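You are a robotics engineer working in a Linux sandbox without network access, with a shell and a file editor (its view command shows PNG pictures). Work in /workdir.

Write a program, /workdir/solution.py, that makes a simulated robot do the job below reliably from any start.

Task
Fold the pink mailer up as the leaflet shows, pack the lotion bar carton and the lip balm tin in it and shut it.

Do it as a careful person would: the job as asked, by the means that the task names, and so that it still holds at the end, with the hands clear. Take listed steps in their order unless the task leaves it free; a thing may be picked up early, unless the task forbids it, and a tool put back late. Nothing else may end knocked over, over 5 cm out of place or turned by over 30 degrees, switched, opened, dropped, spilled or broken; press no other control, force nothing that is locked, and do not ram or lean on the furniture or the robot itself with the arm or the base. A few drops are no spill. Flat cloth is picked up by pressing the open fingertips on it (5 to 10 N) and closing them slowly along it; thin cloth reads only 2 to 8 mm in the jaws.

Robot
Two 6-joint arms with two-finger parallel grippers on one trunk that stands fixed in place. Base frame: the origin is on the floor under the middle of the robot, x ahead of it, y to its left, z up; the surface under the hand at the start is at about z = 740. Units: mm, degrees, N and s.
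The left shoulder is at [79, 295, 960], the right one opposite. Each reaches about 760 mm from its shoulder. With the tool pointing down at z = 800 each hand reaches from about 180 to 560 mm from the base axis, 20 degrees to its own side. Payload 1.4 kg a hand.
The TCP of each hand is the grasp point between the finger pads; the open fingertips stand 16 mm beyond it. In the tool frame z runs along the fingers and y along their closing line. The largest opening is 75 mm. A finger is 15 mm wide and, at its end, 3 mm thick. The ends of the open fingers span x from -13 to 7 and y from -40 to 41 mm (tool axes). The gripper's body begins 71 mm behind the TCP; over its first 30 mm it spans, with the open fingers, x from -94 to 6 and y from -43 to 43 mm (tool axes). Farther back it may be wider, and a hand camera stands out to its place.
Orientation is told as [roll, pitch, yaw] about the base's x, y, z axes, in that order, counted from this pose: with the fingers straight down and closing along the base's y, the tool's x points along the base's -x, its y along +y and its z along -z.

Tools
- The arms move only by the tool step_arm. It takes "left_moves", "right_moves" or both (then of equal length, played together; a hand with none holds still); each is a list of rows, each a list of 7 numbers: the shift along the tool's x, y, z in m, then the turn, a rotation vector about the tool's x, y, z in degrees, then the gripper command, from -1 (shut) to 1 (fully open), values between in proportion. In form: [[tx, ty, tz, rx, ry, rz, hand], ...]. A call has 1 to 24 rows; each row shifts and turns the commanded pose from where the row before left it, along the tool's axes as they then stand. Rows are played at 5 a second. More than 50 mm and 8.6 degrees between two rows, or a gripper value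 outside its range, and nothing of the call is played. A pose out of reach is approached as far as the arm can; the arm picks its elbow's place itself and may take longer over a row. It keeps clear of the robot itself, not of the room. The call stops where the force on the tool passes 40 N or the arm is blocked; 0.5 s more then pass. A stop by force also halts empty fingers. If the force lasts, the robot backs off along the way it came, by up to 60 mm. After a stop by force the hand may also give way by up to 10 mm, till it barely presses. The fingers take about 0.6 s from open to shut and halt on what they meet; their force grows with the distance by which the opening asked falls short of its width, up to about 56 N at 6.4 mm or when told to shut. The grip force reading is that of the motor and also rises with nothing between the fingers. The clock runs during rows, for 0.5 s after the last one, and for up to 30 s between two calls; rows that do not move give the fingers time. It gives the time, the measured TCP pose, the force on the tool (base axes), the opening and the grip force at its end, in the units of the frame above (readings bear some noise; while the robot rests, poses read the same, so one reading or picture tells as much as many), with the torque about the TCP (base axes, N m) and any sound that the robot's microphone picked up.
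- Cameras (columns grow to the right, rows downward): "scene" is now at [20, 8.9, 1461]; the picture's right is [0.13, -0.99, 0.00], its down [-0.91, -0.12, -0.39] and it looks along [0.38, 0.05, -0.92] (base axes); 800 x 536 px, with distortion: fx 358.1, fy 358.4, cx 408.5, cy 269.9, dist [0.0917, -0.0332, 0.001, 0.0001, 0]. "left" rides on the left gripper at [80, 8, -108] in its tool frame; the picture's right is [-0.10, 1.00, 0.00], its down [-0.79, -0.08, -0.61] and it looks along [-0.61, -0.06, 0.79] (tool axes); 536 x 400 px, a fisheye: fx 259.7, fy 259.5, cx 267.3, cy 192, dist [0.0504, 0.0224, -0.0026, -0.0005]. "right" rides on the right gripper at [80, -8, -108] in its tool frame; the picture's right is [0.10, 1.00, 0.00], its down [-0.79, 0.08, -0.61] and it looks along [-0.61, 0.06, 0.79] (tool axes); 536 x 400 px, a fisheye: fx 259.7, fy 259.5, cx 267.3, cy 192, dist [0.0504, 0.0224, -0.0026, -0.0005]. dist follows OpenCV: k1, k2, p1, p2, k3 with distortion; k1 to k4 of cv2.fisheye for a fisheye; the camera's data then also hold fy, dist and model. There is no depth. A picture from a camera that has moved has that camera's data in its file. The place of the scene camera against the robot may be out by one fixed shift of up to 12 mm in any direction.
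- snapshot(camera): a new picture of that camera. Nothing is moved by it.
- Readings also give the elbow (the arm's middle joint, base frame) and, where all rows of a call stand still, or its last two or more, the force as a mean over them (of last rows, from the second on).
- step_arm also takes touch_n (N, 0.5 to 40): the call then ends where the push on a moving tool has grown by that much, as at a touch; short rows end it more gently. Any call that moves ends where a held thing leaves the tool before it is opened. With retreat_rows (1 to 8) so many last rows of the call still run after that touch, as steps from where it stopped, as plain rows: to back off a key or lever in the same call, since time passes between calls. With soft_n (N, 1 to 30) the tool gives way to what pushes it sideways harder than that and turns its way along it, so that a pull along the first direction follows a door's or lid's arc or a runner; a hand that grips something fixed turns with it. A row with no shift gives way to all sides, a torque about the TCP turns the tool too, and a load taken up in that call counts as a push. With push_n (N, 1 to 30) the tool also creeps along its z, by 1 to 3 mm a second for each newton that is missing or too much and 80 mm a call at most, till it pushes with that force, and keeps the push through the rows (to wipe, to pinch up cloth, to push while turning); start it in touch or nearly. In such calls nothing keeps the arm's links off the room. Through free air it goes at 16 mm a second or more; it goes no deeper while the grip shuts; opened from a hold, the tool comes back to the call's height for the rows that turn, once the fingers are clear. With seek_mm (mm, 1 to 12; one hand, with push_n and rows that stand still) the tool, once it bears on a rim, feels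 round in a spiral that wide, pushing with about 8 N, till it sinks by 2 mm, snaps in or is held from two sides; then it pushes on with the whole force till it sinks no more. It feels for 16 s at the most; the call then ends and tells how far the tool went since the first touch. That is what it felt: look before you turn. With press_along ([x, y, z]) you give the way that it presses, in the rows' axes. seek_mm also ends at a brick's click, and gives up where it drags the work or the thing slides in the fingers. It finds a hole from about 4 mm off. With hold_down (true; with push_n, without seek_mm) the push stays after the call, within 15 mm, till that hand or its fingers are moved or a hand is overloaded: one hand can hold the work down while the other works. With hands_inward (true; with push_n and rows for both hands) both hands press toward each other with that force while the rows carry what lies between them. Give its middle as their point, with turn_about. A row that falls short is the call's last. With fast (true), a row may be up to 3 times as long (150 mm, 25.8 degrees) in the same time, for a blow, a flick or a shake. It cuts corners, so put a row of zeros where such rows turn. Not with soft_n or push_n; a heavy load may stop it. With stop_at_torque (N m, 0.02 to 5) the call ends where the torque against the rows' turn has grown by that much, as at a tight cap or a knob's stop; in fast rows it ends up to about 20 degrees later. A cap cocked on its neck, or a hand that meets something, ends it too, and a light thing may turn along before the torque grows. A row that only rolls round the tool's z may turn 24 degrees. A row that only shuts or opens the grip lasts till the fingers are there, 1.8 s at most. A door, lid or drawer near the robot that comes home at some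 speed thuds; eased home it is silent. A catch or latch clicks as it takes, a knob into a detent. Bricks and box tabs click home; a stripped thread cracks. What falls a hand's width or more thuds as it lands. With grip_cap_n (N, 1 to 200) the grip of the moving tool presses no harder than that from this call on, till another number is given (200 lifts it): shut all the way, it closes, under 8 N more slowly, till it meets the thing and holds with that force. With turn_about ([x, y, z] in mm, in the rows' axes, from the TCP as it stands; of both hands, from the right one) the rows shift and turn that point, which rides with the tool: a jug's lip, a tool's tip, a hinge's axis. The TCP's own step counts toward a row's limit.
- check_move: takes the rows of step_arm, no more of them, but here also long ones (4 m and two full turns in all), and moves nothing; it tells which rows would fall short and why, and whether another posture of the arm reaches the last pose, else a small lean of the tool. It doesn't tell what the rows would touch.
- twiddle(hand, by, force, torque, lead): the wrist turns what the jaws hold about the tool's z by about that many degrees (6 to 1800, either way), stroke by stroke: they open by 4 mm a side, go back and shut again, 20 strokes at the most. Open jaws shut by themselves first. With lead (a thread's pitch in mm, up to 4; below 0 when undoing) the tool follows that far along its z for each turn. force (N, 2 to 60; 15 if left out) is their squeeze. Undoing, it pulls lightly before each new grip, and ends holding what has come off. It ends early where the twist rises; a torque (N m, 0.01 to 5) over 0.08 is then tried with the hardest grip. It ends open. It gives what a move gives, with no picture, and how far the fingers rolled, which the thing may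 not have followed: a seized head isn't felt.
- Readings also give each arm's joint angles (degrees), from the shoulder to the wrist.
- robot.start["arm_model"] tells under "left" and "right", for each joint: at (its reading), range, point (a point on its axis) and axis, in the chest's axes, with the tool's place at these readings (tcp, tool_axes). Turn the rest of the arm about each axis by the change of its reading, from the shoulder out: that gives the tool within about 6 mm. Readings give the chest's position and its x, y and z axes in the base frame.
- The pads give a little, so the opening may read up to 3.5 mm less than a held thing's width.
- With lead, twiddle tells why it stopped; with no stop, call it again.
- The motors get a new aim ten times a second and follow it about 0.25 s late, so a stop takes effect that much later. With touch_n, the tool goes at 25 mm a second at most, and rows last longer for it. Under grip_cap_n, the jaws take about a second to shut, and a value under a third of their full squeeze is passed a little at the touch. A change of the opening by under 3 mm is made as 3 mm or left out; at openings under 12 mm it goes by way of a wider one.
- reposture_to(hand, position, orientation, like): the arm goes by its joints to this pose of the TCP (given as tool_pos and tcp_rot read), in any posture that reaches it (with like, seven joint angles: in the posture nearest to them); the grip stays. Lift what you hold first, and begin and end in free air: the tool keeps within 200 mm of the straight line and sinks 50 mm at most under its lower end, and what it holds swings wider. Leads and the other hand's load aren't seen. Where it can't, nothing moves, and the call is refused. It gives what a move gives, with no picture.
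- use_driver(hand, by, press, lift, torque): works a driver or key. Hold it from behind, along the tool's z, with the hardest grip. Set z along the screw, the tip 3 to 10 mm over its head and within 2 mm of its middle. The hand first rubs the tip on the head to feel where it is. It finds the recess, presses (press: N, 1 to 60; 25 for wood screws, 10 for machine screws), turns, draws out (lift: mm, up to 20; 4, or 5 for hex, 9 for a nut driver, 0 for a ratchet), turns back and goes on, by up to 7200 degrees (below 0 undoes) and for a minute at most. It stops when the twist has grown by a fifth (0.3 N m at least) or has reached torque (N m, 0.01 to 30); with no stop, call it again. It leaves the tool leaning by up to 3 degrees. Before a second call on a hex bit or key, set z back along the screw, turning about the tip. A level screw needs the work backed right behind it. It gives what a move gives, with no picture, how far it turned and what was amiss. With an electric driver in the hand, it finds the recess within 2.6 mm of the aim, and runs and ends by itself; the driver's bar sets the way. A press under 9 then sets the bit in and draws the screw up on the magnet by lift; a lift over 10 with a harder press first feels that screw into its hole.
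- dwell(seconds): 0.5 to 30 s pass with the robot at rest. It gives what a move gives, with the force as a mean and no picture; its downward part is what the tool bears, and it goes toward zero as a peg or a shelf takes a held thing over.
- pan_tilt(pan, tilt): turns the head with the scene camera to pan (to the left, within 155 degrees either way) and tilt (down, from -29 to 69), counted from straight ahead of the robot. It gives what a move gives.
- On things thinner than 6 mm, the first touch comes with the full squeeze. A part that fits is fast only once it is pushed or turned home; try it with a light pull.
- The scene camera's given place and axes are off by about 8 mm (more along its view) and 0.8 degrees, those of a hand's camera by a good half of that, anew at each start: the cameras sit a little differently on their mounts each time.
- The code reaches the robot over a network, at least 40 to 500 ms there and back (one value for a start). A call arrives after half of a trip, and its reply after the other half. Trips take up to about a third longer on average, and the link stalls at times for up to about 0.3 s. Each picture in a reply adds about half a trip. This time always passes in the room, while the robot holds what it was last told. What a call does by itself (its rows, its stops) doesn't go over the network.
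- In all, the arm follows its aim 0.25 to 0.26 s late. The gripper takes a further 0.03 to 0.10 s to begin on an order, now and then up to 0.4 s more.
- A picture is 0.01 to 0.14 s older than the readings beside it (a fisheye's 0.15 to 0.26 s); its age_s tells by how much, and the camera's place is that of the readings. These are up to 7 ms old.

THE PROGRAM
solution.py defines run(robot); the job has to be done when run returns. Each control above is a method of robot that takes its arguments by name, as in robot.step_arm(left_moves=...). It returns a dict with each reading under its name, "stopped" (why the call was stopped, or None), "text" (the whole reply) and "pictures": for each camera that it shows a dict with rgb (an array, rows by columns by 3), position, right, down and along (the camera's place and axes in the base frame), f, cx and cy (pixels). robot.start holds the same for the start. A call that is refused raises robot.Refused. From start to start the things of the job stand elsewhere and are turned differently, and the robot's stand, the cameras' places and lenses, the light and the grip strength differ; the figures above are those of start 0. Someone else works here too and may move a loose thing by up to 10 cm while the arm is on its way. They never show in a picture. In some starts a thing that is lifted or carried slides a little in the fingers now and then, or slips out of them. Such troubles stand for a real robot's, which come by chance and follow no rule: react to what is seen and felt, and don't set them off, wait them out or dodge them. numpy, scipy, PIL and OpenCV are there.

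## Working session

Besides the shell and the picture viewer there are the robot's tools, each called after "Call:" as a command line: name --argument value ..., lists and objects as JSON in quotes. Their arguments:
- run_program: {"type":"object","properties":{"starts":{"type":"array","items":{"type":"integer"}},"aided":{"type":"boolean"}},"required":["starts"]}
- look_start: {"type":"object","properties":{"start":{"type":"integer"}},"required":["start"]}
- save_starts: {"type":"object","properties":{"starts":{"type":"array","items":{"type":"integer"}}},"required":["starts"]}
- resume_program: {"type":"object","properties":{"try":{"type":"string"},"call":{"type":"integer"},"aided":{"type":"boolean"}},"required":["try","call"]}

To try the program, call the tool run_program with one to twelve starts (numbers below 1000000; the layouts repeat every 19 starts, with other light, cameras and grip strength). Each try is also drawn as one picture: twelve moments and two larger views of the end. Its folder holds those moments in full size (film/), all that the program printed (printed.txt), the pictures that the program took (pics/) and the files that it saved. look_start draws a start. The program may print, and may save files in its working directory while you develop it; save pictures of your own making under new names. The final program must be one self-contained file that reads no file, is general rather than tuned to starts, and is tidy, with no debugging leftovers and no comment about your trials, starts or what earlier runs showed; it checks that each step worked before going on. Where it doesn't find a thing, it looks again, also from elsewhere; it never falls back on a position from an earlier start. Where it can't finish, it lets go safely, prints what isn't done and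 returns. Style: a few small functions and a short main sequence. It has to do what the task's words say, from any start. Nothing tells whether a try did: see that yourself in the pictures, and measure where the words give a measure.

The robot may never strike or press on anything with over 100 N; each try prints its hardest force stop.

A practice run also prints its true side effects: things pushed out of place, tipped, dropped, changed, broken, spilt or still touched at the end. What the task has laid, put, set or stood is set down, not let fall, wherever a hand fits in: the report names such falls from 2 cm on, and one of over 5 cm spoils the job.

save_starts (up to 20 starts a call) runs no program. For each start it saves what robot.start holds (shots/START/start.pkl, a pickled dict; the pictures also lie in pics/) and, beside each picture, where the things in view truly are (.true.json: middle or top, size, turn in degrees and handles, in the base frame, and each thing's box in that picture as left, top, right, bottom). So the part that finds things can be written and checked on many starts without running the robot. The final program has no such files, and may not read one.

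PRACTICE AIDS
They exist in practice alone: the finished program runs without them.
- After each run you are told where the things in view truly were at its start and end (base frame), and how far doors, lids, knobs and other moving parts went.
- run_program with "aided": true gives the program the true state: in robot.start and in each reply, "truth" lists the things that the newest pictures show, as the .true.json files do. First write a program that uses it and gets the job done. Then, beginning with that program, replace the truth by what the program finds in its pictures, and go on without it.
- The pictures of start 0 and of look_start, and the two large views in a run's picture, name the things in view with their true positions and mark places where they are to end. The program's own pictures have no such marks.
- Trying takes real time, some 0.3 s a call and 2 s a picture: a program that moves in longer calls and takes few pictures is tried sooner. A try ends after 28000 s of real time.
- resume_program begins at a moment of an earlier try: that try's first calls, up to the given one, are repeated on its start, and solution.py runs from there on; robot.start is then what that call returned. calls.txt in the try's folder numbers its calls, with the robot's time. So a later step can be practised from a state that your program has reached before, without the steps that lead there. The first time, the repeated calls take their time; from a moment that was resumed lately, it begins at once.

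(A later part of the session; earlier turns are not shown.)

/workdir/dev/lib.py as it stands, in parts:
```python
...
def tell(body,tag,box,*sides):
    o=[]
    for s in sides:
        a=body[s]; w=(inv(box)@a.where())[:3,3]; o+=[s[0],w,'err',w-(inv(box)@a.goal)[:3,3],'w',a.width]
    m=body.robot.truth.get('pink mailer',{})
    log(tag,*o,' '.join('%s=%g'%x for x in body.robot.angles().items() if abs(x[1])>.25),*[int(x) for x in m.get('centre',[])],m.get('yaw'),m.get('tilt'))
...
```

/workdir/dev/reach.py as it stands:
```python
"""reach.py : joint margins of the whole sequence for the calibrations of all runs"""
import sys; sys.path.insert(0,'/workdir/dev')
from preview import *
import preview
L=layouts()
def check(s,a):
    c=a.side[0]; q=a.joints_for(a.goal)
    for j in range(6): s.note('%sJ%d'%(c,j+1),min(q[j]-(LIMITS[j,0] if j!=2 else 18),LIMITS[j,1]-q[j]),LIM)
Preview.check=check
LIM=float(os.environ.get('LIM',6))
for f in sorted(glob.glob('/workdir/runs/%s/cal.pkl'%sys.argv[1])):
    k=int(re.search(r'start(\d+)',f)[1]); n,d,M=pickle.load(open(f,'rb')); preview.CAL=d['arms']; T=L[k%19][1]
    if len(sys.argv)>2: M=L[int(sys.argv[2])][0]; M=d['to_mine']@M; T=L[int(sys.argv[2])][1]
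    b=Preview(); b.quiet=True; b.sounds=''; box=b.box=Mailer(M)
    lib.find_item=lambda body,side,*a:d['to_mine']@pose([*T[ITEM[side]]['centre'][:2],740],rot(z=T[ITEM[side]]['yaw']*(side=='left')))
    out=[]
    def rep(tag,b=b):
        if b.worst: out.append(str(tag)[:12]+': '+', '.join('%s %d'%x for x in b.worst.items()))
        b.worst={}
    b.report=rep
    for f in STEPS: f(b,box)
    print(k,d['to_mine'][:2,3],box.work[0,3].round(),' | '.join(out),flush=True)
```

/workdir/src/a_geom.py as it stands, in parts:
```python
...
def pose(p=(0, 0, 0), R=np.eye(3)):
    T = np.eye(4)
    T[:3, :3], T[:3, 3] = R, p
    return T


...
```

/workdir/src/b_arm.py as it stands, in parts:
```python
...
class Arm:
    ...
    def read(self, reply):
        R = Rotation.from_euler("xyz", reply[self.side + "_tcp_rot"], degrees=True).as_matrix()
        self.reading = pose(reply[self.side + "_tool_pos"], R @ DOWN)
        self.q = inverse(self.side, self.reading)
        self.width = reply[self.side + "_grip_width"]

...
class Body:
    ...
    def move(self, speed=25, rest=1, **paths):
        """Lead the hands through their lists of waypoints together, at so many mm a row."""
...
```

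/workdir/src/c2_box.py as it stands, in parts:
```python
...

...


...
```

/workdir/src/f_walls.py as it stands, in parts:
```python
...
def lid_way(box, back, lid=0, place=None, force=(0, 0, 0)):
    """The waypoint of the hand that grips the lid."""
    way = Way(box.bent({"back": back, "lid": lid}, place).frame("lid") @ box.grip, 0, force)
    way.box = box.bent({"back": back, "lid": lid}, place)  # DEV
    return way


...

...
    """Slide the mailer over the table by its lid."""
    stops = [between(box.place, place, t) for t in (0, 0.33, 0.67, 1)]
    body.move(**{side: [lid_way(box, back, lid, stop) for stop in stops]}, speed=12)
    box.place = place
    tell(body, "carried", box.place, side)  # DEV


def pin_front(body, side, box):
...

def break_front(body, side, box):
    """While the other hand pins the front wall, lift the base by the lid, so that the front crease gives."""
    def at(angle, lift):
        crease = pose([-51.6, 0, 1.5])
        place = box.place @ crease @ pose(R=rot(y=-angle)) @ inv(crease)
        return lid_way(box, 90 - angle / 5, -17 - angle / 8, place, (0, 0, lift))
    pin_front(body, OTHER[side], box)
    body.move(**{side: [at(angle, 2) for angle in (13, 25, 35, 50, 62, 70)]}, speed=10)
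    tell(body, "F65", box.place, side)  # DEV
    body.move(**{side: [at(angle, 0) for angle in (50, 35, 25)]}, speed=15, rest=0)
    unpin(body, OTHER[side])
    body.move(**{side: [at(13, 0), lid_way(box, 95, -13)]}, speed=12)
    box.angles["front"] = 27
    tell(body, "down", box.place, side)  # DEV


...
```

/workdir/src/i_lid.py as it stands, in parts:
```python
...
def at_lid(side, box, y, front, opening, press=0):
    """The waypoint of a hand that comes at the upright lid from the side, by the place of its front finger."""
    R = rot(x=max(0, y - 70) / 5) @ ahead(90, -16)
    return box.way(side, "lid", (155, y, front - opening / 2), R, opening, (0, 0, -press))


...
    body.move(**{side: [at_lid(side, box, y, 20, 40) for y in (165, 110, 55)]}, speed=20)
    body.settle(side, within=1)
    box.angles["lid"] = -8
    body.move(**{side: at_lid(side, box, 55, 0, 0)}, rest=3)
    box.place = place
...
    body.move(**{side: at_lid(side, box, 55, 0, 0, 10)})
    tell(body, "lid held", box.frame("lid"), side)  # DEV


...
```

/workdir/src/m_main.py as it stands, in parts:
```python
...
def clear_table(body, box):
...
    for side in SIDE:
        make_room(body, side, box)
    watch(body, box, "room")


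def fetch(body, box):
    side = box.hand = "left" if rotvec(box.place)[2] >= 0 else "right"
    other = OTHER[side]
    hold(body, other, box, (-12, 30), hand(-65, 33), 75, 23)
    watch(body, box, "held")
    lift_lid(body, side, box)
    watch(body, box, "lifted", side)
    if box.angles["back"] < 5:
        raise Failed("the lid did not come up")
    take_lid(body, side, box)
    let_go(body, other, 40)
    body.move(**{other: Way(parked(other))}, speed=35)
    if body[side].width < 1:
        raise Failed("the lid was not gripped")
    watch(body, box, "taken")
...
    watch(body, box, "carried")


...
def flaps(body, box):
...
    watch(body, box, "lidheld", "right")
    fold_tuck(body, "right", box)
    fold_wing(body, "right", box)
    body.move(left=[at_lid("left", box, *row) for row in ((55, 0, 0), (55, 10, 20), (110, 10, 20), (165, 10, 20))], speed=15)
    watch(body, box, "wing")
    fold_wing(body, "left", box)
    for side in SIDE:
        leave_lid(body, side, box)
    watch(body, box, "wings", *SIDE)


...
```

```bash
cd /workdir; python3 - <<'E'
def sub(f,a,b):
    s=open(f).read(); assert a in s,(f,a); open(f,'w').write(s.replace(a,b))
sub('src/c2_box.py','''def work_place(blank):
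    """Where both arms reach all round the mailer, and no nearer the table's edge than is needed for that."""
    return pose([np.clip(blank[0, 3] - 8, 425, 445), 0, TABLE])
''','''WORK = pose([423, 0, TABLE])                # where both arms reach all round the mailer
CLOSING = pose([406, 0, TABLE], rot(z=-4))  # where the right hand gets over the tuck flap
''')
sub('src/m_main.py','box.work = work_place(box.place)','box.work = pose([np.clip(box.place[0, 3] - 8, WORK[0, 3], 445), 0, TABLE])  # its front wall stays on the table')
sub('src/f_walls.py','''def carry(body, side, box, place):''','''def carry(body, side, box, place, back, lid):''')
sub('src/f_walls.py','''lid_way(box, 75, 10, stop)''','''lid_way(box, back, lid, stop)''')
sub('src/m_main.py','carry(body, side, box, box.work)','carry(body, side, box, box.work, 75, 10)')
sub('src/m_main.py','''    break_front(body, side, box)
''','''    break_front(body, side, box)
    carry(body, side, box, WORK, 95, -13)
''')
sub('src/i_lid.py','''def grip_lid(body, side, box):
    """Hold the upright lid across its flat wing, and press the box on the table with it."""''','''def grip_lid(body, side, box, place):
    """Hold the upright lid across its flat wing, slide the box to a place and press it on the table."""''')
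sub('src/i_lid.py','''    body.move(**{side: at_lid(side, box, 55, 0, 0, 10)})
    tell(body, "lid held"''','''    box.place = place
    body.move(**{side: at_lid(side, box, 55, 0, 0)}, speed=8)
    body.move(**{side: at_lid(side, box, 55, 0, 0, 10)})
    tell(body, "lid held"''')
sub('src/m_main.py','grip_lid(body, "left", box)','grip_lid(body, "left", box, CLOSING)')
E
python3 dev/reach.py '075*' 7; python3 dev/reach.py '075*' 8; python3 dev/reach.py '075*'
```

```text
19 [-8.85 -1.29] 434.0 
20 [5.47 2.92] 445.0 
22 [ 5.35 -7.38] 445.0 
24 [-3.53  6.78] 439.0 
27 [  7.17 -10.22] 445.0 
29 [  1.91 -11.19] 444.0 
31 [-16.88  11.8 ] 426.0 
34 [-6.13 11.61] 439.0 broken: rJ4 5 | astride: rJ4 3
19 [-8.85 -1.29] 445.0 
20 [5.47 2.92] 445.0 
22 [ 5.35 -7.38] 445.0 
24 [-3.53  6.78] 445.0 
27 [  7.17 -10.22] 445.0 
29 [  1.91 -11.19] 445.0 
31 [-16.88  11.8 ] 439.0 
34 [-6.13 11.61] 445.0 astride: rJ4 3
19 [-8.85 -1.29] 423.0 
20 [5.47 2.92] 423.0 
22 [ 5.35 -7.38] 423.0 
24 [-3.53  6.78] 436.0 
27 [  7.17 -10.22] 445.0 
29 [  1.91 -11.19] 423.0 
31 [-16.88  11.8 ] 423.0 
34 [-6.13 11.61] 423.0 broken: rJ4 5 | astride: rJ4 3
```

Call:
run_program --starts '[19,20,21,23,24,25,26,27,28,31,33,34]' --aided true

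```text
start 19: the program ran to its end; ended at 399 s after 227 calls; force stops 0; side effects: mailer front is still touched; picture: runs/076_start19/film.png
truly, at the start (base frame, mm): pink mailer middle [286.0, 73.0, 741.0], turned -77.0 degrees; lotion bar carton middle [354.0, 320.0, 749.0], turned -67.0 degrees; pink mailer inside top [290.0, 74.0, 743.0], turned -77.0 degrees; lip balm tin middle [362.0, -288.0, 748.0], turned -95.0 degrees; pink mailer right wall top middle [321.0, -76.0, 741.0], turned to -0.0 degrees (shut 90.0, open 0.0); pink mailer right outer wall middle [313.0, -43.0, 741.0], turned to -0.0 degrees (shut 90.0, open 0.0); pink mailer right inner wall middle [328.0, -108.0, 741.0], turned to -0.0 degrees (shut 90.0, open 0.0); pink mailer left back ear middle [340.0, 196.0, 741.0], turned to 0.0 degrees (shut 90.0, open 0.0); pink mailer left lid wing middle [422.0, 206.0, 741.0], turned to 0.0 degrees (shut 90.0, open 0.0); pink mailer right back ear middle [389.0, -14.0, 741.0], turned to 0.0 degrees (shut 90.0, open 0.0); pink mailer right front ear middle [232.0, -50.0, 741.0], turned to -0.0 degrees (shut 90.0, open 0.0); pink mailer left wall top middle [251.0, 222.0, 741.0], turned to -0.0 degrees (shut 90.0, open 0.0); pink mailer left outer wall middle [259.0, 189.0, 741.0], turned to -0.0 degrees (shut 90.0, open 0.0); pink mailer left inner wall middle [244.0, 254.0, 741.0], turned to -0.0 degrees (shut 90.0, open 0.0); pink mailer lid middle [444.0, 110.0, 741.0], turned to -0.0 degrees (shut 90.0, open 0.0); pink mailer back wall middle [366.0, 91.0, 741.0], turned to -0.0 degrees (shut 90.0, open 0.0)
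truly, at the end (base frame, mm): pink mailer middle [432.0, 2.0, 742.0], turned -95.0 degrees; lotion bar carton middle [383.0, 379.0, 749.0], turned 1.0 degrees; pink mailer inside top [436.0, 2.0, 743.0], turned -95.0 degrees; lip balm tin middle [362.0, -288.0, 748.0], turned -95.0 degrees; pink mailer right front ear middle [394.0, -81.0, 772.0], turned to 86.5 degrees (shut 90.0, open 0.0); pink mailer left lid wing middle [498.0, 97.0, 852.0], turned to -0.6 degrees (shut 90.0, open 0.0); pink mailer front wall middle [379.0, 7.0, 772.0], turned to 87.0 degrees (shut 90.0, open 0.0); pink mailer left back ear middle [468.0, 84.0, 771.0], turned to 91.6 degrees (shut 90.0, open 0.0); pink mailer right back ear middle [454.0, -84.0, 771.0], turned to 91.6 degrees (shut 90.0, open 0.0); pink mailer right outer wall middle [422.0, -116.0, 742.0], turned to 0.9 degrees (shut 90.0, open 0.0); pink mailer left front ear middle [392.0, 113.0, 771.0], turned to 10.3 degrees (shut 90.0, open 0.0); pink mailer lid middle [489.0, -2.0, 852.0], turned to -2.6 degrees (shut 90.0, open 0.0); pink mailer left outer wall middle [441.0, 121.0, 742.0], turned to 0.0 degrees (shut 90.0, open 0.0); pink mailer right wall top middle [419.0, -150.0, 743.0], turned to 1.0 degrees (shut 90.0, open 0.0); pink mailer back wall middle [484.0, -2.0, 772.0], turned to 88.0 degrees (shut 90.0, open 0.0); pink mailer left wall top middle [444.0, 154.0, 743.0], turned to 25.4 degrees (shut 90.0, open 0.0)
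truly, parts that move: pink mailer right wall top turns from 90 (shut) to 0 (open) degrees: -0 at the start, -0 to 1 on the way, 1 at the end; pink mailer right outer wall turns from 90 (shut) to 0 (open) degrees: -0 at the start, -0 to 5.5 on the way, 0.9 at the end; pink mailer right inner wall turns from 90 (shut) to 0 (open) degrees: -0 at the start, -0 to 0.8 on the way, 0.8 at the end; pink mailer left back ear turns from 90 (shut) to 0 (open) degrees: 0 at the start, -46.2 to 172 on the way, 91.6 at the end; pink mailer left lid wing turns from 90 (shut) to 0 (open) degrees: 0 at the start, -0.7 to 10.3 on the way, -0.6 at the end; pink mailer right back ear turns from 90 (shut) to 0 (open) degrees: 0 at the start, -46.2 to 172 on the way, 91.6 at the end; pink mailer right front ear turns from 90 (shut) to 0 (open) degrees: -0 at the start, -21.1 to 166.5 on the way, 86.5 at the end; pink mailer left wall top turns from 90 (shut) to 0 (open) degrees: -0 at the start, -0.5 to 25.4 on the way, 25.4 at the end

start 20: the program ran to its end; ended at 447 s after 230 calls; force stops 0; side effects: mailer front is still touched; picture: runs/076_start20/film.png
truly, at the start (base frame, mm): pink mailer middle [363.0, -16.0, 741.0], turned -82.0 degrees; lotion bar carton middle [462.0, 233.0, 749.0], turned -62.0 degrees; pink mailer inside top [367.0, -15.0, 743.0], turned -82.0 degrees; lip balm tin middle [494.0, -371.0, 748.0], turned -109.0 degrees; pink mailer right wall top middle [386.0, -167.0, 741.0], turned to -0.0 degrees (shut 90.0, open 0.0); pink mailer right outer wall middle [381.0, -133.0, 741.0], turned to -0.0 degrees (shut 90.0, open 0.0); pink mailer right inner wall middle [391.0, -199.0, 741.0], turned to -0.0 degrees (shut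 90.0, open 0.0); pink mailer right front ear middle [299.0, -134.0, 741.0], turned to -0.0 degrees (shut 90.0, open 0.0); pink mailer right back ear middle [459.0, -110.0, 741.0], turned to 0.0 degrees (shut 90.0, open 0.0); pink mailer front wall middle [282.0, -28.0, 741.0], turned to 0.0 degrees (shut 90.0, open 0.0); pink mailer back wall middle [444.0, -3.0, 741.0], turned to -0.0 degrees (shut 90.0, open 0.0); pink mailer right lid wing middle [538.0, -90.0, 741.0], turned to 0.0 degrees (shut 90.0, open 0.0); pink mailer lid middle [524.0, 8.0, 741.0], turned to -0.0 degrees (shut 90.0, open 0.0); pink mailer left front ear middle [268.0, 79.0, 741.0], turned to -0.0 degrees (shut 90.0, open 0.0); pink mailer left outer wall middle [346.0, 102.0, 741.0], turned to -0.0 degrees (shut 90.0, open 0.0); pink mailer left back ear middle [427.0, 103.0, 741.0], turned to 0.0 degrees (shut 90.0, open 0.0)
truly, at the end (base frame, mm): pink mailer middle [421.0, -2.0, 742.0], turned -92.0 degrees; lotion bar carton middle [435.0, 320.0, 749.0], turned 0.0 degrees; pink mailer inside top [425.0, -3.0, 743.0], turned -92.0 degrees; pink mailer right front ear middle [371.0, -107.0, 771.0], turned to 16.8 degrees (shut 90.0, open 0.0); pink mailer front wall middle [368.0, 0.0, 772.0], turned to 87.0 degrees (shut 90.0, open 0.0); pink mailer left lid wing middle [483.0, 94.0, 852.0], turned to 1.2 degrees (shut 90.0, open 0.0); pink mailer left back ear middle [455.0, 81.0, 772.0], turned to 91.5 degrees (shut 90.0, open 0.0); pink mailer left front ear middle [376.0, 107.0, 771.0], turned to 7.5 degrees (shut 90.0, open 0.0); pink mailer right outer wall middle [417.0, -121.0, 742.0], turned to 0.9 degrees (shut 90.0, open 0.0); pink mailer right back ear middle [449.0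, -93.0, 772.0], turned to 78.2 degrees (shut 90.0, open 0.0); pink mailer lid middle [479.0, -5.0, 852.0], turned to -1.6 degrees (shut 90.0, open 0.0); pink mailer left outer wall middle [426.0, 117.0, 742.0], turned to 0.0 degrees (shut 90.0, open 0.0); pink mailer right wall top middle [415.0, -155.0, 743.0], turned to 1.1 degrees (shut 90.0, open 0.0); pink mailer left wall top middle [428.0, 150.0, 743.0], turned to 29.1 degrees (shut 90.0, open 0.0); pink mailer back wall middle [474.0, -5.0, 772.0], turned to 87.4 degrees (shut 90.0, open 0.0); pink mailer left inner wall middle [429.0, 179.0, 759.0], turned to -0.6 degrees (shut 90.0, open 0.0)
truly, parts that move: pink mailer right wall top turns from 90 (shut) to 0 (open) degrees: -0 at the start, -0 to 1.2 on the way, 1.1 at the end; pink mailer right outer wall turns from 90 (shut) to 0 (open) degrees: -0 at the start, -0 to 5.4 on the way, 0.9 at the end; pink mailer right inner wall turns from 90 (shut) to 0 (open) degrees: -0 at the start, -0 to 0.9 on the way, 0.9 at the end; pink mailer right front ear turns from 90 (shut) to 0 (open) degrees: -0 at the start, -22.2 to 38.1 on the way, 16.8 at the end; pink mailer right back ear turns from 90 (shut) to 0 (open) degrees: 0 at the start, -45.7 to 147.3 on the way, 78.2 at the end; pink mailer front wall turns from 90 (shut) to 0 (open) degrees: 0 at the start, 0 to 146.7 on the way, 87 at the end; pink mailer back wall turns from 90 (shut) to 0 (open) degrees: -0 at the start, -0 to 152.9 on the way, 87.4 at the end; pink mailer right lid wing turns from 90 (shut) to 0 (open) degrees: 0 at the start, -0.6 to 0 on the way, -0.6 at the end

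start 21: the program ran to its end; ended at 447 s after 229 calls; force stops 0; side effects: mailer front is still touched; picture: runs/076_start21/film.png
truly, at the start (base frame, mm): pink mailer middle [314.0, 91.0, 741.0], turned -97.0 degrees; lotion bar carton middle [415.0, 339.0, 749.0], turned -85.0 degrees; pink mailer inside top [318.0, 90.0, 743.0], turned -97.0 degrees; lip balm tin middle [442.0, -291.0, 748.0], turned -63.0 degrees; pink mailer left wall top middle [332.0, 243.0, 741.0], turned to -0.0 degrees (shut 90.0, open 0.0); pink mailer right inner wall middle [292.0, -94.0, 741.0], turned to -0.0 degrees (shut 90.0, open 0.0); pink mailer left outer wall middle [328.0, 209.0, 741.0], turned to -0.0 degrees (shut 90.0, open 0.0); pink mailer right wall top middle [296.0, -61.0, 741.0], turned to -0.0 degrees (shut 90.0, open 0.0); pink mailer left inner wall middle [336.0, 275.0, 741.0], turned to -0.0 degrees (shut 90.0, open 0.0); pink mailer right outer wall middle [300.0, -27.0, 741.0], turned to -0.0 degrees (shut 90.0, open 0.0); pink mailer left front ear middle [247.0, 207.0, 741.0], turned to -0.0 degrees (shut 90.0, open 0.0); pink mailer right back ear middle [382.0, -25.0, 741.0], turned to 0.0 degrees (shut 90.0, open 0.0); pink mailer left back ear middle [407.0, 188.0, 741.0], turned to 0.0 degrees (shut 90.0, open 0.0); pink mailer right front ear middle [222.0, -6.0, 741.0], turned to -0.0 degrees (shut 90.0, open 0.0); pink mailer right lid wing middle [464.0, -27.0, 741.0], turned to 0.0 degrees (shut 90.0, open 0.0); pink mailer front wall middle [233.0, 100.0, 741.0], turned to 0.0 degrees (shut 90.0, open 0.0)
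truly, at the end (base frame, mm): pink mailer middle [433.0, -12.0, 742.0], turned -94.0 degrees; lotion bar carton middle [448.0, 394.0, 749.0], turned -180.0 degrees; pink mailer inside top [437.0, -12.0, 743.0], turned -94.0 degrees; lip balm tin middle [442.0, -291.0, 748.0], turned -63.0 degrees; pink mailer right front ear middle [396.0, -95.0, 772.0], turned to 87.8 degrees (shut 90.0, open 0.0); pink mailer front wall middle [380.0, -8.0, 772.0], turned to 87.5 degrees (shut 90.0, open 0.0); pink mailer left lid wing middle [497.0, 83.0, 852.0], turned to 0.8 degrees (shut 90.0, open 0.0); pink mailer left back ear middle [469.0, 70.0, 771.0], turned to 91.4 degrees (shut 90.0, open 0.0); pink mailer left front ear middle [392.0, 99.0, 771.0], turned to 10.3 degrees (shut 90.0, open 0.0); pink mailer right back ear middle [456.0, -98.0, 771.0], turned to 92.1 degrees (shut 90.0, open 0.0); pink mailer right outer wall middle [424.0, -130.0, 742.0], turned to 0.8 degrees (shut 90.0, open 0.0); pink mailer lid middle [490.0, -16.0, 852.0], turned to -2.7 degrees (shut 90.0, open 0.0); pink mailer left outer wall middle [442.0, 107.0, 742.0], turned to -0.0 degrees (shut 90.0, open 0.0); pink mailer right wall top middle [422.0, -164.0, 742.0], turned to 0.8 degrees (shut 90.0, open 0.0); pink mailer left wall top middle [444.0, 141.0, 743.0], turned to 19.9 degrees (shut 90.0, open 0.0); pink mailer back wall middle [485.0, -16.0, 772.0], turned to 88.4 degrees (shut 90.0, open 0.0)
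truly, parts that move: pink mailer left wall top turns from 90 (shut) to 0 (open) degrees: -0 at the start, -0 to 19.9 on the way, 19.9 at the end; pink mailer right inner wall turns from 90 (shut) to 0 (open) degrees: -0 at the start, -0 to 0.7 on the way, 0.6 at the end; pink mailer left outer wall turns from 90 (shut) to 0 (open) degrees: -0 at the start, -0.1 to 5.5 on the way, -0 at the end; pink mailer right wall top turns from 90 (shut) to 0 (open) degrees: -0 at the start, -0.6 to 0.8 on the way, 0.8 at the end; pink mailer left inner wall turns from 90 (shut) to 0 (open) degrees: -0 at the start, -0.9 to 10.4 on the way, -0.9 at the end; pink mailer right outer wall turns from 90 (shut) to 0 (open) degrees: -0 at the start, -0 to 3.3 on the way, 0.8 at the end; pink mailer left front ear turns from 90 (shut) to 0 (open) degrees: -0 at the start, -22.3 to 27 on the way, 10.3 at the end; pink mailer right back ear turns from 90 (shut) to 0 (open) degrees: 0 at the start, -48.9 to 172 on the way, 92.1 at the end

start 23: the program ran to its end; ended at 280 s after 155 calls; force stops 0; side effects: mailer flap is still touched; picture: runs/076_start23/film.png
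truly, at the start (base frame, mm): pink mailer middle [407.0, 9.0, 741.0], turned -100.0 degrees; lotion bar carton middle [462.0, 334.0, 749.0], turned -61.0 degrees; pink mailer inside top [411.0, 8.0, 743.0], turned -100.0 degrees; lip balm tin middle [483.0, -285.0, 748.0], turned -87.0 degrees; pink mailer right front ear middle [309.0, -83.0, 741.0], turned to -0.0 degrees (shut 90.0, open 0.0); pink mailer right outer wall middle [386.0, -108.0, 741.0], turned to -0.0 degrees (shut 90.0, open 0.0); pink mailer right wall top middle [380.0, -141.0, 741.0], turned to -0.0 degrees (shut 90.0, open 0.0); pink mailer right inner wall middle [375.0, -174.0, 741.0], turned to -0.0 degrees (shut 90.0, open 0.0); pink mailer front wall middle [327.0, 23.0, 741.0], turned to 0.0 degrees (shut 90.0, open 0.0); pink mailer right back ear middle [468.0, -111.0, 741.0], turned to 0.0 degrees (shut 90.0, open 0.0); pink mailer back wall middle [488.0, -5.0, 741.0], turned to -0.0 degrees (shut 90.0, open 0.0); pink mailer left front ear middle [346.0, 129.0, 741.0], turned to -0.0 degrees (shut 90.0, open 0.0); pink mailer right lid wing middle [550.0, -117.0, 741.0], turned to 0.0 degrees (shut 90.0, open 0.0); pink mailer left outer wall middle [428.0, 126.0, 741.0], turned to -0.0 degrees (shut 90.0, open 0.0); pink mailer lid middle [567.0, -19.0, 741.0], turned to -0.0 degrees (shut 90.0, open 0.0); pink mailer left back ear middle [505.0, 101.0, 741.0], turned to 0.0 degrees (shut 90.0, open 0.0)
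truly, at the end (base frame, mm): pink mailer middle [427.0, -3.0, 741.0], turned -91.0 degrees; lotion bar carton middle [462.0, 334.0, 749.0], turned -61.0 degrees; pink mailer inside top [431.0, -3.0, 743.0], turned -91.0 degrees; lip balm tin middle [469.0, -313.0, 748.0], turned -87.0 degrees; pink mailer back wall middle [480.0, -4.0, 772.0], turned to 87.5 degrees (shut 90.0, open 0.0); pink mailer front wall middle [372.0, -2.0, 771.0], turned to 82.8 degrees (shut 90.0, open 0.0); pink mailer right front ear middle [369.0, -110.0, 770.0], turned to -3.9 degrees (shut 90.0, open 0.0); pink mailer right outer wall middle [426.0, -122.0, 742.0], turned to 0.1 degrees (shut 90.0, open 0.0); pink mailer right back ear middle [489.0, -109.0, 770.0], turned to -26.2 degrees (shut 90.0, open 0.0); pink mailer right lid wing middle [487.0, -103.0, 852.0], turned to 1.0 degrees (shut 90.0, open 0.0); pink mailer lid middle [489.0, -4.0, 852.0], turned to -6.2 degrees (shut 90.0, open 0.0); pink mailer right wall top middle [425.0, -156.0, 742.0], turned to -0.5 degrees (shut 90.0, open 0.0); pink mailer left lid wing middle [490.0, 96.0, 852.0], turned to 0.0 degrees (shut 90.0, open 0.0); pink mailer right inner wall middle [425.0, -189.0, 742.0], turned to 0.5 degrees (shut 90.0, open 0.0); pink mailer left inner wall middle [429.0, 183.0, 742.0], turned to -0.0 degrees (shut 90.0, open 0.0); pink mailer left front ear middle [372.0, 105.0, 770.0], turned to -3.9 degrees (shut 90.0, open 0.0)
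truly, parts that move: pink mailer right front ear turns from 90 (shut) to 0 (open) degrees: -0 at the start, -16.5 to 0.3 on the way, -3.9 at the end; pink mailer right outer wall turns from 90 (shut) to 0 (open) degrees: -0 at the start, -0 to 0.9 on the way, 0.1 at the end; pink mailer right wall top turns from 90 (shut) to 0 (open) degrees: -0 at the start, -0.5 to -0 on the way, -0.5 at the end; pink mailer right inner wall turns from 90 (shut) to 0 (open) degrees: -0 at the start, -0 to 0.5 on the way, 0.5 at the end; pink mailer front wall turns from 90 (shut) to 0 (open) degrees: 0 at the start, 0 to 144.4 on the way, 82.8 at the end; pink mailer right back ear turns from 90 (shut) to 0 (open) degrees: 0 at the start, -51.6 to 0 on the way, -26.2 at the end; pink mailer back wall turns from 90 (shut) to 0 (open) degrees: -0 at the start, -0 to 154.7 on the way, 87.5 at the end; pink mailer left front ear turns from 90 (shut) to 0 (open) degrees: -0 at the start, -16.5 to 1.3 on the way, -3.9 at the end

start 24: the program ran to its end; ended at 416 s after 232 calls; force stops 0; side effects: mailer front is still touched; picture: runs/076_start24/film.png
truly, at the start (base frame, mm): pink mailer middle [448.0, -75.0, 741.0], turned -62.0 degrees; lotion bar carton middle [542.0, 263.0, 749.0], turned -123.0 degrees; pink mailer inside top [452.0, -73.0, 743.0], turned -62.0 degrees; lip balm tin middle [557.0, -346.0, 748.0], turned -69.0 degrees; pink mailer left inner wall middle [362.0, 90.0, 741.0], turned to -0.0 degrees (shut 90.0, open 0.0); pink mailer left wall top middle [377.0, 60.0, 741.0], turned to -0.0 degrees (shut 90.0, open 0.0); pink mailer left outer wall middle [393.0, 30.0, 741.0], turned to -0.0 degrees (shut 90.0, open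 0.0); pink mailer left front ear middle [327.0, -17.0, 741.0], turned to -0.0 degrees (shut 90.0, open 0.0); pink mailer left back ear middle [470.0, 57.0, 741.0], turned to 0.0 degrees (shut 90.0, open 0.0); pink mailer front wall middle [376.0, -113.0, 741.0], turned to 0.0 degrees (shut 90.0, open 0.0); pink mailer left lid wing middle [546.0, 88.0, 741.0], turned to 0.0 degrees (shut 90.0, open 0.0); pink mailer back wall middle [521.0, -37.0, 741.0], turned to -0.0 degrees (shut 90.0, open 0.0); pink mailer lid middle [592.0, 0.0, 741.0], turned to -0.0 degrees (shut 90.0, open 0.0); pink mailer right front ear middle [426.0, -208.0, 741.0], turned to -0.0 degrees (shut 90.0, open 0.0); pink mailer right outer wall middle [503.0, -181.0, 741.0], turned to -0.0 degrees (shut 90.0, open 0.0); pink mailer right back ear middle [569.0, -133.0, 741.0], turned to 0.0 degrees (shut 90.0, open 0.0)
truly, at the end (base frame, mm): pink mailer middle [435.0, 1.0, 742.0], turned -90.0 degrees; lotion bar carton middle [512.0, 321.0, 749.0], turned -179.0 degrees; pink mailer inside top [439.0, 1.0, 743.0], turned -90.0 degrees; pink mailer right front ear middle [387.0, -106.0, 771.0], turned to 13.2 degrees (shut 90.0, open 0.0); pink mailer left lid wing middle [494.0, 101.0, 852.0], turned to 1.3 degrees (shut 90.0, open 0.0); pink mailer front wall middle [382.0, 1.0, 772.0], turned to 87.2 degrees (shut 90.0, open 0.0); pink mailer left back ear middle [465.0, 85.0, 771.0], turned to 91.7 degrees (shut 90.0, open 0.0); pink mailer right outer wall middle [435.0, -118.0, 742.0], turned to 0.8 degrees (shut 90.0, open 0.0); pink mailer right back ear middle [465.0, -88.0, 771.0], turned to 78.1 degrees (shut 90.0, open 0.0); pink mailer left front ear middle [388.0, 108.0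, 771.0], turned to 15.0 degrees (shut 90.0, open 0.0); pink mailer lid middle [495.0, 1.0, 852.0], turned to -5.7 degrees (shut 90.0, open 0.0); pink mailer left outer wall middle [435.0, 120.0, 741.0], turned to -0.0 degrees (shut 90.0, open 0.0); pink mailer right wall top middle [435.0, -152.0, 743.0], turned to 1.1 degrees (shut 90.0, open 0.0); pink mailer back wall middle [487.0, 1.0, 772.0], turned to 88.3 degrees (shut 90.0, open 0.0); pink mailer left wall top middle [435.0, 154.0, 743.0], turned to 25.2 degrees (shut 90.0, open 0.0); pink mailer left inner wall middle [435.0, 184.0, 757.0], turned to -0.7 degrees (shut 90.0, open 0.0)
truly, parts that move: pink mailer left inner wall turns from 90 (shut) to 0 (open) degrees: -0 at the start, -0.7 to 11.8 on the way, -0.7 at the end; pink mailer left wall top turns from 90 (shut) to 0 (open) degrees: -0 at the start, -0.4 to 25.2 on the way, 25.2 at the end; pink mailer left outer wall turns from 90 (shut) to 0 (open) degrees: -0 at the start, -0.1 to 3.8 on the way, -0 at the end; pink mailer left front ear turns from 90 (shut) to 0 (open) degrees: -0 at the start, -20.5 to 33 on the way, 15 at the end; pink mailer left back ear turns from 90 (shut) to 0 (open) degrees: 0 at the start, -49 to 172 on the way, 91.7 at the end; pink mailer front wall turns from 90 (shut) to 0 (open) degrees: 0 at the start, 0 to 146.1 on the way, 87.2 at the end; pink mailer left lid wing turns from 90 (shut) to 0 (open) degrees: 0 at the start, 0 to 9.9 on the way, 1.3 at the end; pink mailer back wall turns from 90 (shut) to 0 (open) degrees: -0 at the start, -0 to 154.6 on the way, 88.3 at the end

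start 25: the program ran to its end; ended at 409 s after 226 calls; force stops 0; side effects: mailer front is still touched; picture: runs/076_start25/film.png
truly, at the start (base frame, mm): pink mailer middle [391.0, -99.0, 741.0], turned -109.0 degrees; lotion bar carton middle [503.0, 255.0, 749.0], turned -74.0 degrees; pink mailer inside top [395.0, -100.0, 743.0], turned -109.0 degrees; lip balm tin middle [514.0, -352.0, 748.0], turned -105.0 degrees; pink mailer right inner wall middle [332.0, -275.0, 741.0], turned to -0.0 degrees (shut 90.0, open 0.0); pink mailer right wall top middle [342.0, -244.0, 741.0], turned to -0.0 degrees (shut 90.0, open 0.0); pink mailer left front ear middle [349.0, 29.0, 741.0], turned to -0.0 degrees (shut 90.0, open 0.0); pink mailer right outer wall middle [353.0, -212.0, 741.0], turned to -0.0 degrees (shut 90.0, open 0.0); pink mailer right back ear middle [433.0, -226.0, 741.0], turned to 0.0 degrees (shut 90.0, open 0.0); pink mailer right front ear middle [281.0, -175.0, 741.0], turned to -0.0 degrees (shut 90.0, open 0.0); pink mailer left wall top middle [440.0, 46.0, 741.0], turned to -0.0 degrees (shut 90.0, open 0.0); pink mailer left inner wall middle [450.0, 77.0, 741.0], turned to -0.0 degrees (shut 90.0, open 0.0); pink mailer left outer wall middle [429.0, 14.0, 741.0], turned to -0.0 degrees (shut 90.0, open 0.0); pink mailer front wall middle [314.0, -73.0, 741.0], turned to 0.0 degrees (shut 90.0, open 0.0); pink mailer right lid wing middle [514.0, -245.0, 741.0], turned to 0.0 degrees (shut 90.0, open 0.0); pink mailer back wall middle [469.0, -125.0, 741.0], turned to -0.0 degrees (shut 90.0, open 0.0)
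truly, at the end (base frame, mm): pink mailer middle [440.0, 7.0, 742.0], turned -92.0 degrees; lotion bar carton middle [455.0, 341.0, 749.0], turned 1.0 degrees; pink mailer inside top [444.0, 7.0, 743.0], turned -92.0 degrees; pink mailer right front ear middle [388.0, -98.0, 771.0], turned to 12.3 degrees (shut 90.0, open 0.0); pink mailer front wall middle [388.0, 9.0, 772.0], turned to 87.3 degrees (shut 90.0, open 0.0); pink mailer left lid wing middle [503.0, 104.0, 852.0], turned to 1.2 degrees (shut 90.0, open 0.0); pink mailer left back ear middle [474.0, 90.0, 772.0], turned to 92.3 degrees (shut 90.0, open 0.0); pink mailer right back ear middle [468.0, -79.0, 772.0], turned to 91.6 degrees (shut 90.0, open 0.0); pink mailer right outer wall middle [436.0, -112.0, 742.0], turned to 0.8 degrees (shut 90.0, open 0.0); pink mailer left front ear middle [395.0, 116.0, 771.0], turned to 8.5 degrees (shut 90.0, open 0.0); pink mailer lid middle [500.0, 5.0, 852.0], turned to -2.9 degrees (shut 90.0, open 0.0); pink mailer left outer wall middle [445.0, 126.0, 742.0], turned to -0.0 degrees (shut 90.0, open 0.0); pink mailer right wall top middle [435.0, -146.0, 742.0], turned to 0.9 degrees (shut 90.0, open 0.0); pink mailer back wall middle [493.0, 5.0, 772.0], turned to 87.3 degrees (shut 90.0, open 0.0); pink mailer left wall top middle [446.0, 159.0, 743.0], turned to 23.5 degrees (shut 90.0, open 0.0); pink mailer left inner wall middle [447.0, 190.0, 756.0], turned to -0.8 degrees (shut 90.0, open 0.0)
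truly, parts that move: pink mailer right inner wall turns from 90 (shut) to 0 (open) degrees: -0 at the start, -0 to 0.7 on the way, 0.7 at the end; pink mailer right wall top turns from 90 (shut) to 0 (open) degrees: -0 at the start, -0.5 to 0.9 on the way, 0.9 at the end; pink mailer left front ear turns from 90 (shut) to 0 (open) degrees: -0 at the start, -19.9 to 24.6 on the way, 8.5 at the end; pink mailer right outer wall turns from 90 (shut) to 0 (open) degrees: -0 at the start, -0.3 to 3.6 on the way, 0.8 at the end; pink mailer right back ear turns from 90 (shut) to 0 (open) degrees: 0 at the start, -44.7 to 172 on the way, 91.6 at the end; pink mailer right front ear turns from 90 (shut) to 0 (open) degrees: -0 at the start, -19.9 to 27.2 on the way, 12.3 at the end; pink mailer left wall top turns from 90 (shut) to 0 (open) degrees: -0 at the start, -0 to 23.5 on the way, 23.5 at the end; pink mailer left inner wall turns from 90 (shut) to 0 (open) degrees: -0 at the start, -0.8 to 10.3 on the way, -0.8 at the end

start 26: the program ran to its end; ended at 429 s after 231 calls; force stops 0; side effects: mailer front is still touched; picture: runs/076_start26/film.png
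truly, at the start (base frame, mm): pink mailer middle [451.0, -112.0, 741.0], turned -119.0 degrees; lotion bar carton middle [564.0, 212.0, 749.0], turned -99.0 degrees; pink mailer inside top [454.0, -114.0, 743.0], turned -119.0 degrees; lip balm tin middle [575.0, -368.0, 748.0], turned -84.0 degrees; pink mailer right inner wall middle [360.0, -274.0, 741.0], turned to -0.0 degrees (shut 90.0, open 0.0); pink mailer right wall top middle [376.0, -245.0, 741.0], turned to -0.0 degrees (shut 90.0, open 0.0); pink mailer right outer wall middle [393.0, -216.0, 741.0], turned to -0.0 degrees (shut 90.0, open 0.0); pink mailer right front ear middle [328.0, -167.0, 741.0], turned to -0.0 degrees (shut 90.0, open 0.0); pink mailer right back ear middle [469.0, -245.0, 741.0], turned to 0.0 degrees (shut 90.0, open 0.0)
truly, at the end (base frame, mm): pink mailer middle [403.0, 20.0, 742.0], turned -85.0 degrees; lotion bar carton middle [499.0, 329.0, 764.0], turned 1.0 degrees; pink mailer inside top [407.0, 20.0, 743.0], turned -85.0 degrees; pink mailer right front ear middle [363.0, -91.0, 771.0], turned to 8.2 degrees (shut 90.0, open 0.0); pink mailer front wall middle [350.0, 15.0, 772.0], turned to 87.1 degrees (shut 90.0, open 0.0); pink mailer left lid wing middle [455.0, 124.0, 852.0], turned to 0.8 degrees (shut 90.0, open 0.0); pink mailer left back ear middle [426.0, 107.0, 771.0], turned to 88.6 degrees (shut 90.0, open 0.0); pink mailer left front ear middle [347.0, 122.0, 771.0], turned to 14.2 degrees (shut 90.0, open 0.0); pink mailer right outer wall middle [413.0, -99.0, 742.0], turned to 0.8 degrees (shut 90.0, open 0.0); pink mailer right back ear middle [451.0, -80.0, 771.0], turned to 37.6 degrees (shut 90.0, open 0.0); pink mailer lid middle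 [464.0, 25.0, 852.0], turned to -5.2 degrees (shut 90.0, open 0.0); pink mailer left outer wall middle [393.0, 138.0, 742.0], turned to -0.0 degrees (shut 90.0, open 0.0); pink mailer right wall top middle [416.0, -133.0, 742.0], turned to 0.9 degrees (shut 90.0, open 0.0); pink mailer left wall top middle [391.0, 172.0, 743.0], turned to 23.7 degrees (shut 90.0, open 0.0); pink mailer back wall middle [456.0, 24.0, 772.0], turned to 87.7 degrees (shut 90.0, open 0.0); pink mailer left inner wall middle [388.0, 202.0, 756.0], turned to -0.8 degrees (shut 90.0, open 0.0)
truly, parts that move: pink mailer right inner wall turns from 90 (shut) to 0 (open) degrees: -0 at the start, -0 to 0.7 on the way, 0.7 at the end; pink mailer right wall top turns from 90 (shut) to 0 (open) degrees: -0 at the start, -0.4 to 0.9 on the way, 0.9 at the end; pink mailer right outer wall turns from 90 (shut) to 0 (open) degrees: -0 at the start, -0 to 3.6 on the way, 0.8 at the end; pink mailer right front ear turns from 90 (shut) to 0 (open) degrees: -0 at the start, -15.1 to 19 on the way, 8.2 at the end; pink mailer right back ear turns from 90 (shut) to 0 (open) degrees: 0 at the start, -47.8 to 77.6 on the way, 37.6 at the end; pink mailer right lid wing turns from 90 (shut) to 0 (open) degrees: 0 at the start, -1 to 9.4 on the way, -1 at the end; pink mailer back wall turns from 90 (shut) to 0 (open) degrees: -0 at the start, -0 to 154.3 on the way, 87.7 at the end; pink mailer front wall turns from 90 (shut) to 0 (open) degrees: 0 at the start, -0.1 to 143.9 on the way, 87.1 at the end

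start 27: the program ran to its end; ended at 376 s after 212 calls; force stops 0; side effects: mailer front is still touched; mailer left inner is still touched; picture: runs/076_start27/film.png
truly, at the start (base frame, mm): pink mailer middle [464.0, -68.0, 741.0], turned -63.0 degrees; lotion bar carton middle [591.0, 256.0, 749.0], turned -73.0 degrees; pink mailer inside top [467.0, -66.0, 743.0], turned -63.0 degrees; lip balm tin middle [595.0, -347.0, 748.0], turned -105.0 degrees; pink mailer right front ear middle [440.0, -200.0, 741.0], turned to -0.0 degrees (shut 90.0, open 0.0); pink mailer left inner wall middle [381.0, 98.0, 741.0], turned to -0.0 degrees (shut 90.0, open 0.0)
truly, at the end (base frame, mm): pink mailer middle [426.0, 3.0, 742.0], turned -95.0 degrees; lotion bar carton middle [591.0, 256.0, 749.0], turned -73.0 degrees; pink mailer inside top [430.0, 2.0, 743.0], turned -95.0 degrees; pink mailer left inner wall middle [434.0, 85.0, 815.0], turned to 4.8 degrees (shut 90.0, open 0.0); pink mailer right front ear middle [388.0, -80.0, 772.0], turned to 86.8 degrees (shut 90.0, open 0.0); pink mailer left wall top middle [436.0, 114.0, 799.0], turned to 82.1 degrees (shut 90.0, open 0.0); pink mailer front wall middle [373.0, 7.0, 772.0], turned to 86.3 degrees (shut 90.0, open 0.0); pink mailer left front ear middle [403.0, 91.0, 772.0], turned to 86.6 degrees (shut 90.0, open 0.0); pink mailer left outer wall middle [435.0, 104.0, 769.0], turned to 64.7 degrees (shut 90.0, open 0.0); pink mailer right outer wall middle [416.0, -116.0, 742.0], turned to 0.8 degrees (shut 90.0, open 0.0); pink mailer left lid wing middle [512.0, 94.0, 850.0], turned to 8.3 degrees (shut 90.0, open 0.0); pink mailer right back ear middle [455.0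, -85.0, 775.0], turned to 91.3 degrees (shut 90.0, open 0.0); pink mailer right wall top middle [413.0, -150.0, 742.0], turned to 1.0 degrees (shut 90.0, open 0.0); pink mailer left back ear middle [502.0, 102.0, 768.0], turned to -23.7 degrees (shut 90.0, open 0.0); pink mailer lid middle [506.0, -5.0, 849.0], turned to -4.4 degrees (shut 90.0, open 0.0); pink mailer back wall middle [484.0, -3.0, 771.0], turned to 77.0 degrees (shut 90.0, open 0.0)
truly, parts that move: pink mailer right front ear turns from 90 (shut) to 0 (open) degrees: -0 at the start, -20.1 to 165.9 on the way, 86.8 at the end; pink mailer left inner wall turns from 90 (shut) to 0 (open) degrees: -0 at the start, -0 to 13.1 on the way, 4.8 at the end; pink mailer left wall top turns from 90 (shut) to 0 (open) degrees: -0 at the start, -0.5 to 98.8 on the way, 82.1 at the end; pink mailer left outer wall turns from 90 (shut) to 0 (open) degrees: -0 at the start, -1.8 to 85 on the way, 64.7 at the end; pink mailer left back ear turns from 90 (shut) to 0 (open) degrees: 0 at the start, -47.4 to 0 on the way, -23.7 at the end; pink mailer right inner wall turns from 90 (shut) to 0 (open) degrees: -0 at the start, -0 to 0.8 on the way, 0.8 at the end; pink mailer right wall top turns from 90 (shut) to 0 (open) degrees: -0 at the start, -0 to 1 on the way, 1 at the end; pink mailer front wall turns from 90 (shut) to 0 (open) degrees: 0 at the start, 0 to 145.8 on the way, 86.3 at the end

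start 28: the program ran to its end; ended at 462 s after 233 calls; force stops 0; side effects: mailer front is still touched; picture: runs/076_start28/film.png
truly, at the start (base frame, mm): pink mailer middle [376.0, 88.0, 741.0], turned -115.0 degrees; lotion bar carton middle [458.0, 422.0, 749.0], turned -90.0 degrees; pink mailer inside top [380.0, 86.0, 743.0], turned -115.0 degrees; lip balm tin middle [448.0, -248.0, 748.0], turned -100.0 degrees; pink mailer right inner wall middle [298.0, -81.0, 741.0], turned to -0.0 degrees (shut 90.0, open 0.0); pink mailer right wall top middle [312.0, -51.0, 741.0], turned to -0.0 degrees (shut 90.0, open 0.0); pink mailer right outer wall middle [326.0, -20.0, 741.0], turned to -0.0 degrees (shut 90.0, open 0.0); pink mailer right back ear middle [404.0, -43.0, 741.0], turned to 0.0 degrees (shut 90.0, open 0.0); pink mailer right front ear middle [258.0, 24.0, 741.0], turned to -0.0 degrees (shut 90.0, open 0.0); pink mailer right lid wing middle [482.0, -71.0, 741.0], turned to 0.0 degrees (shut 90.0, open 0.0); pink mailer left front ear middle [348.0, 219.0, 741.0], turned to -0.0 degrees (shut 90.0, open 0.0); pink mailer back wall middle [451.0, 53.0, 741.0], turned to -0.0 degrees (shut 90.0, open 0.0); pink mailer front wall middle [302.0, 122.0, 741.0], turned to 0.0 degrees (shut 90.0, open 0.0); pink mailer left outer wall middle [426.0, 196.0, 741.0], turned to -0.0 degrees (shut 90.0, open 0.0); pink mailer left wall top middle [440.0, 227.0, 741.0], turned to -0.0 degrees (shut 90.0, open 0.0); pink mailer left inner wall middle [454.0, 256.0, 741.0], turned to -0.0 degrees (shut 90.0, open 0.0)
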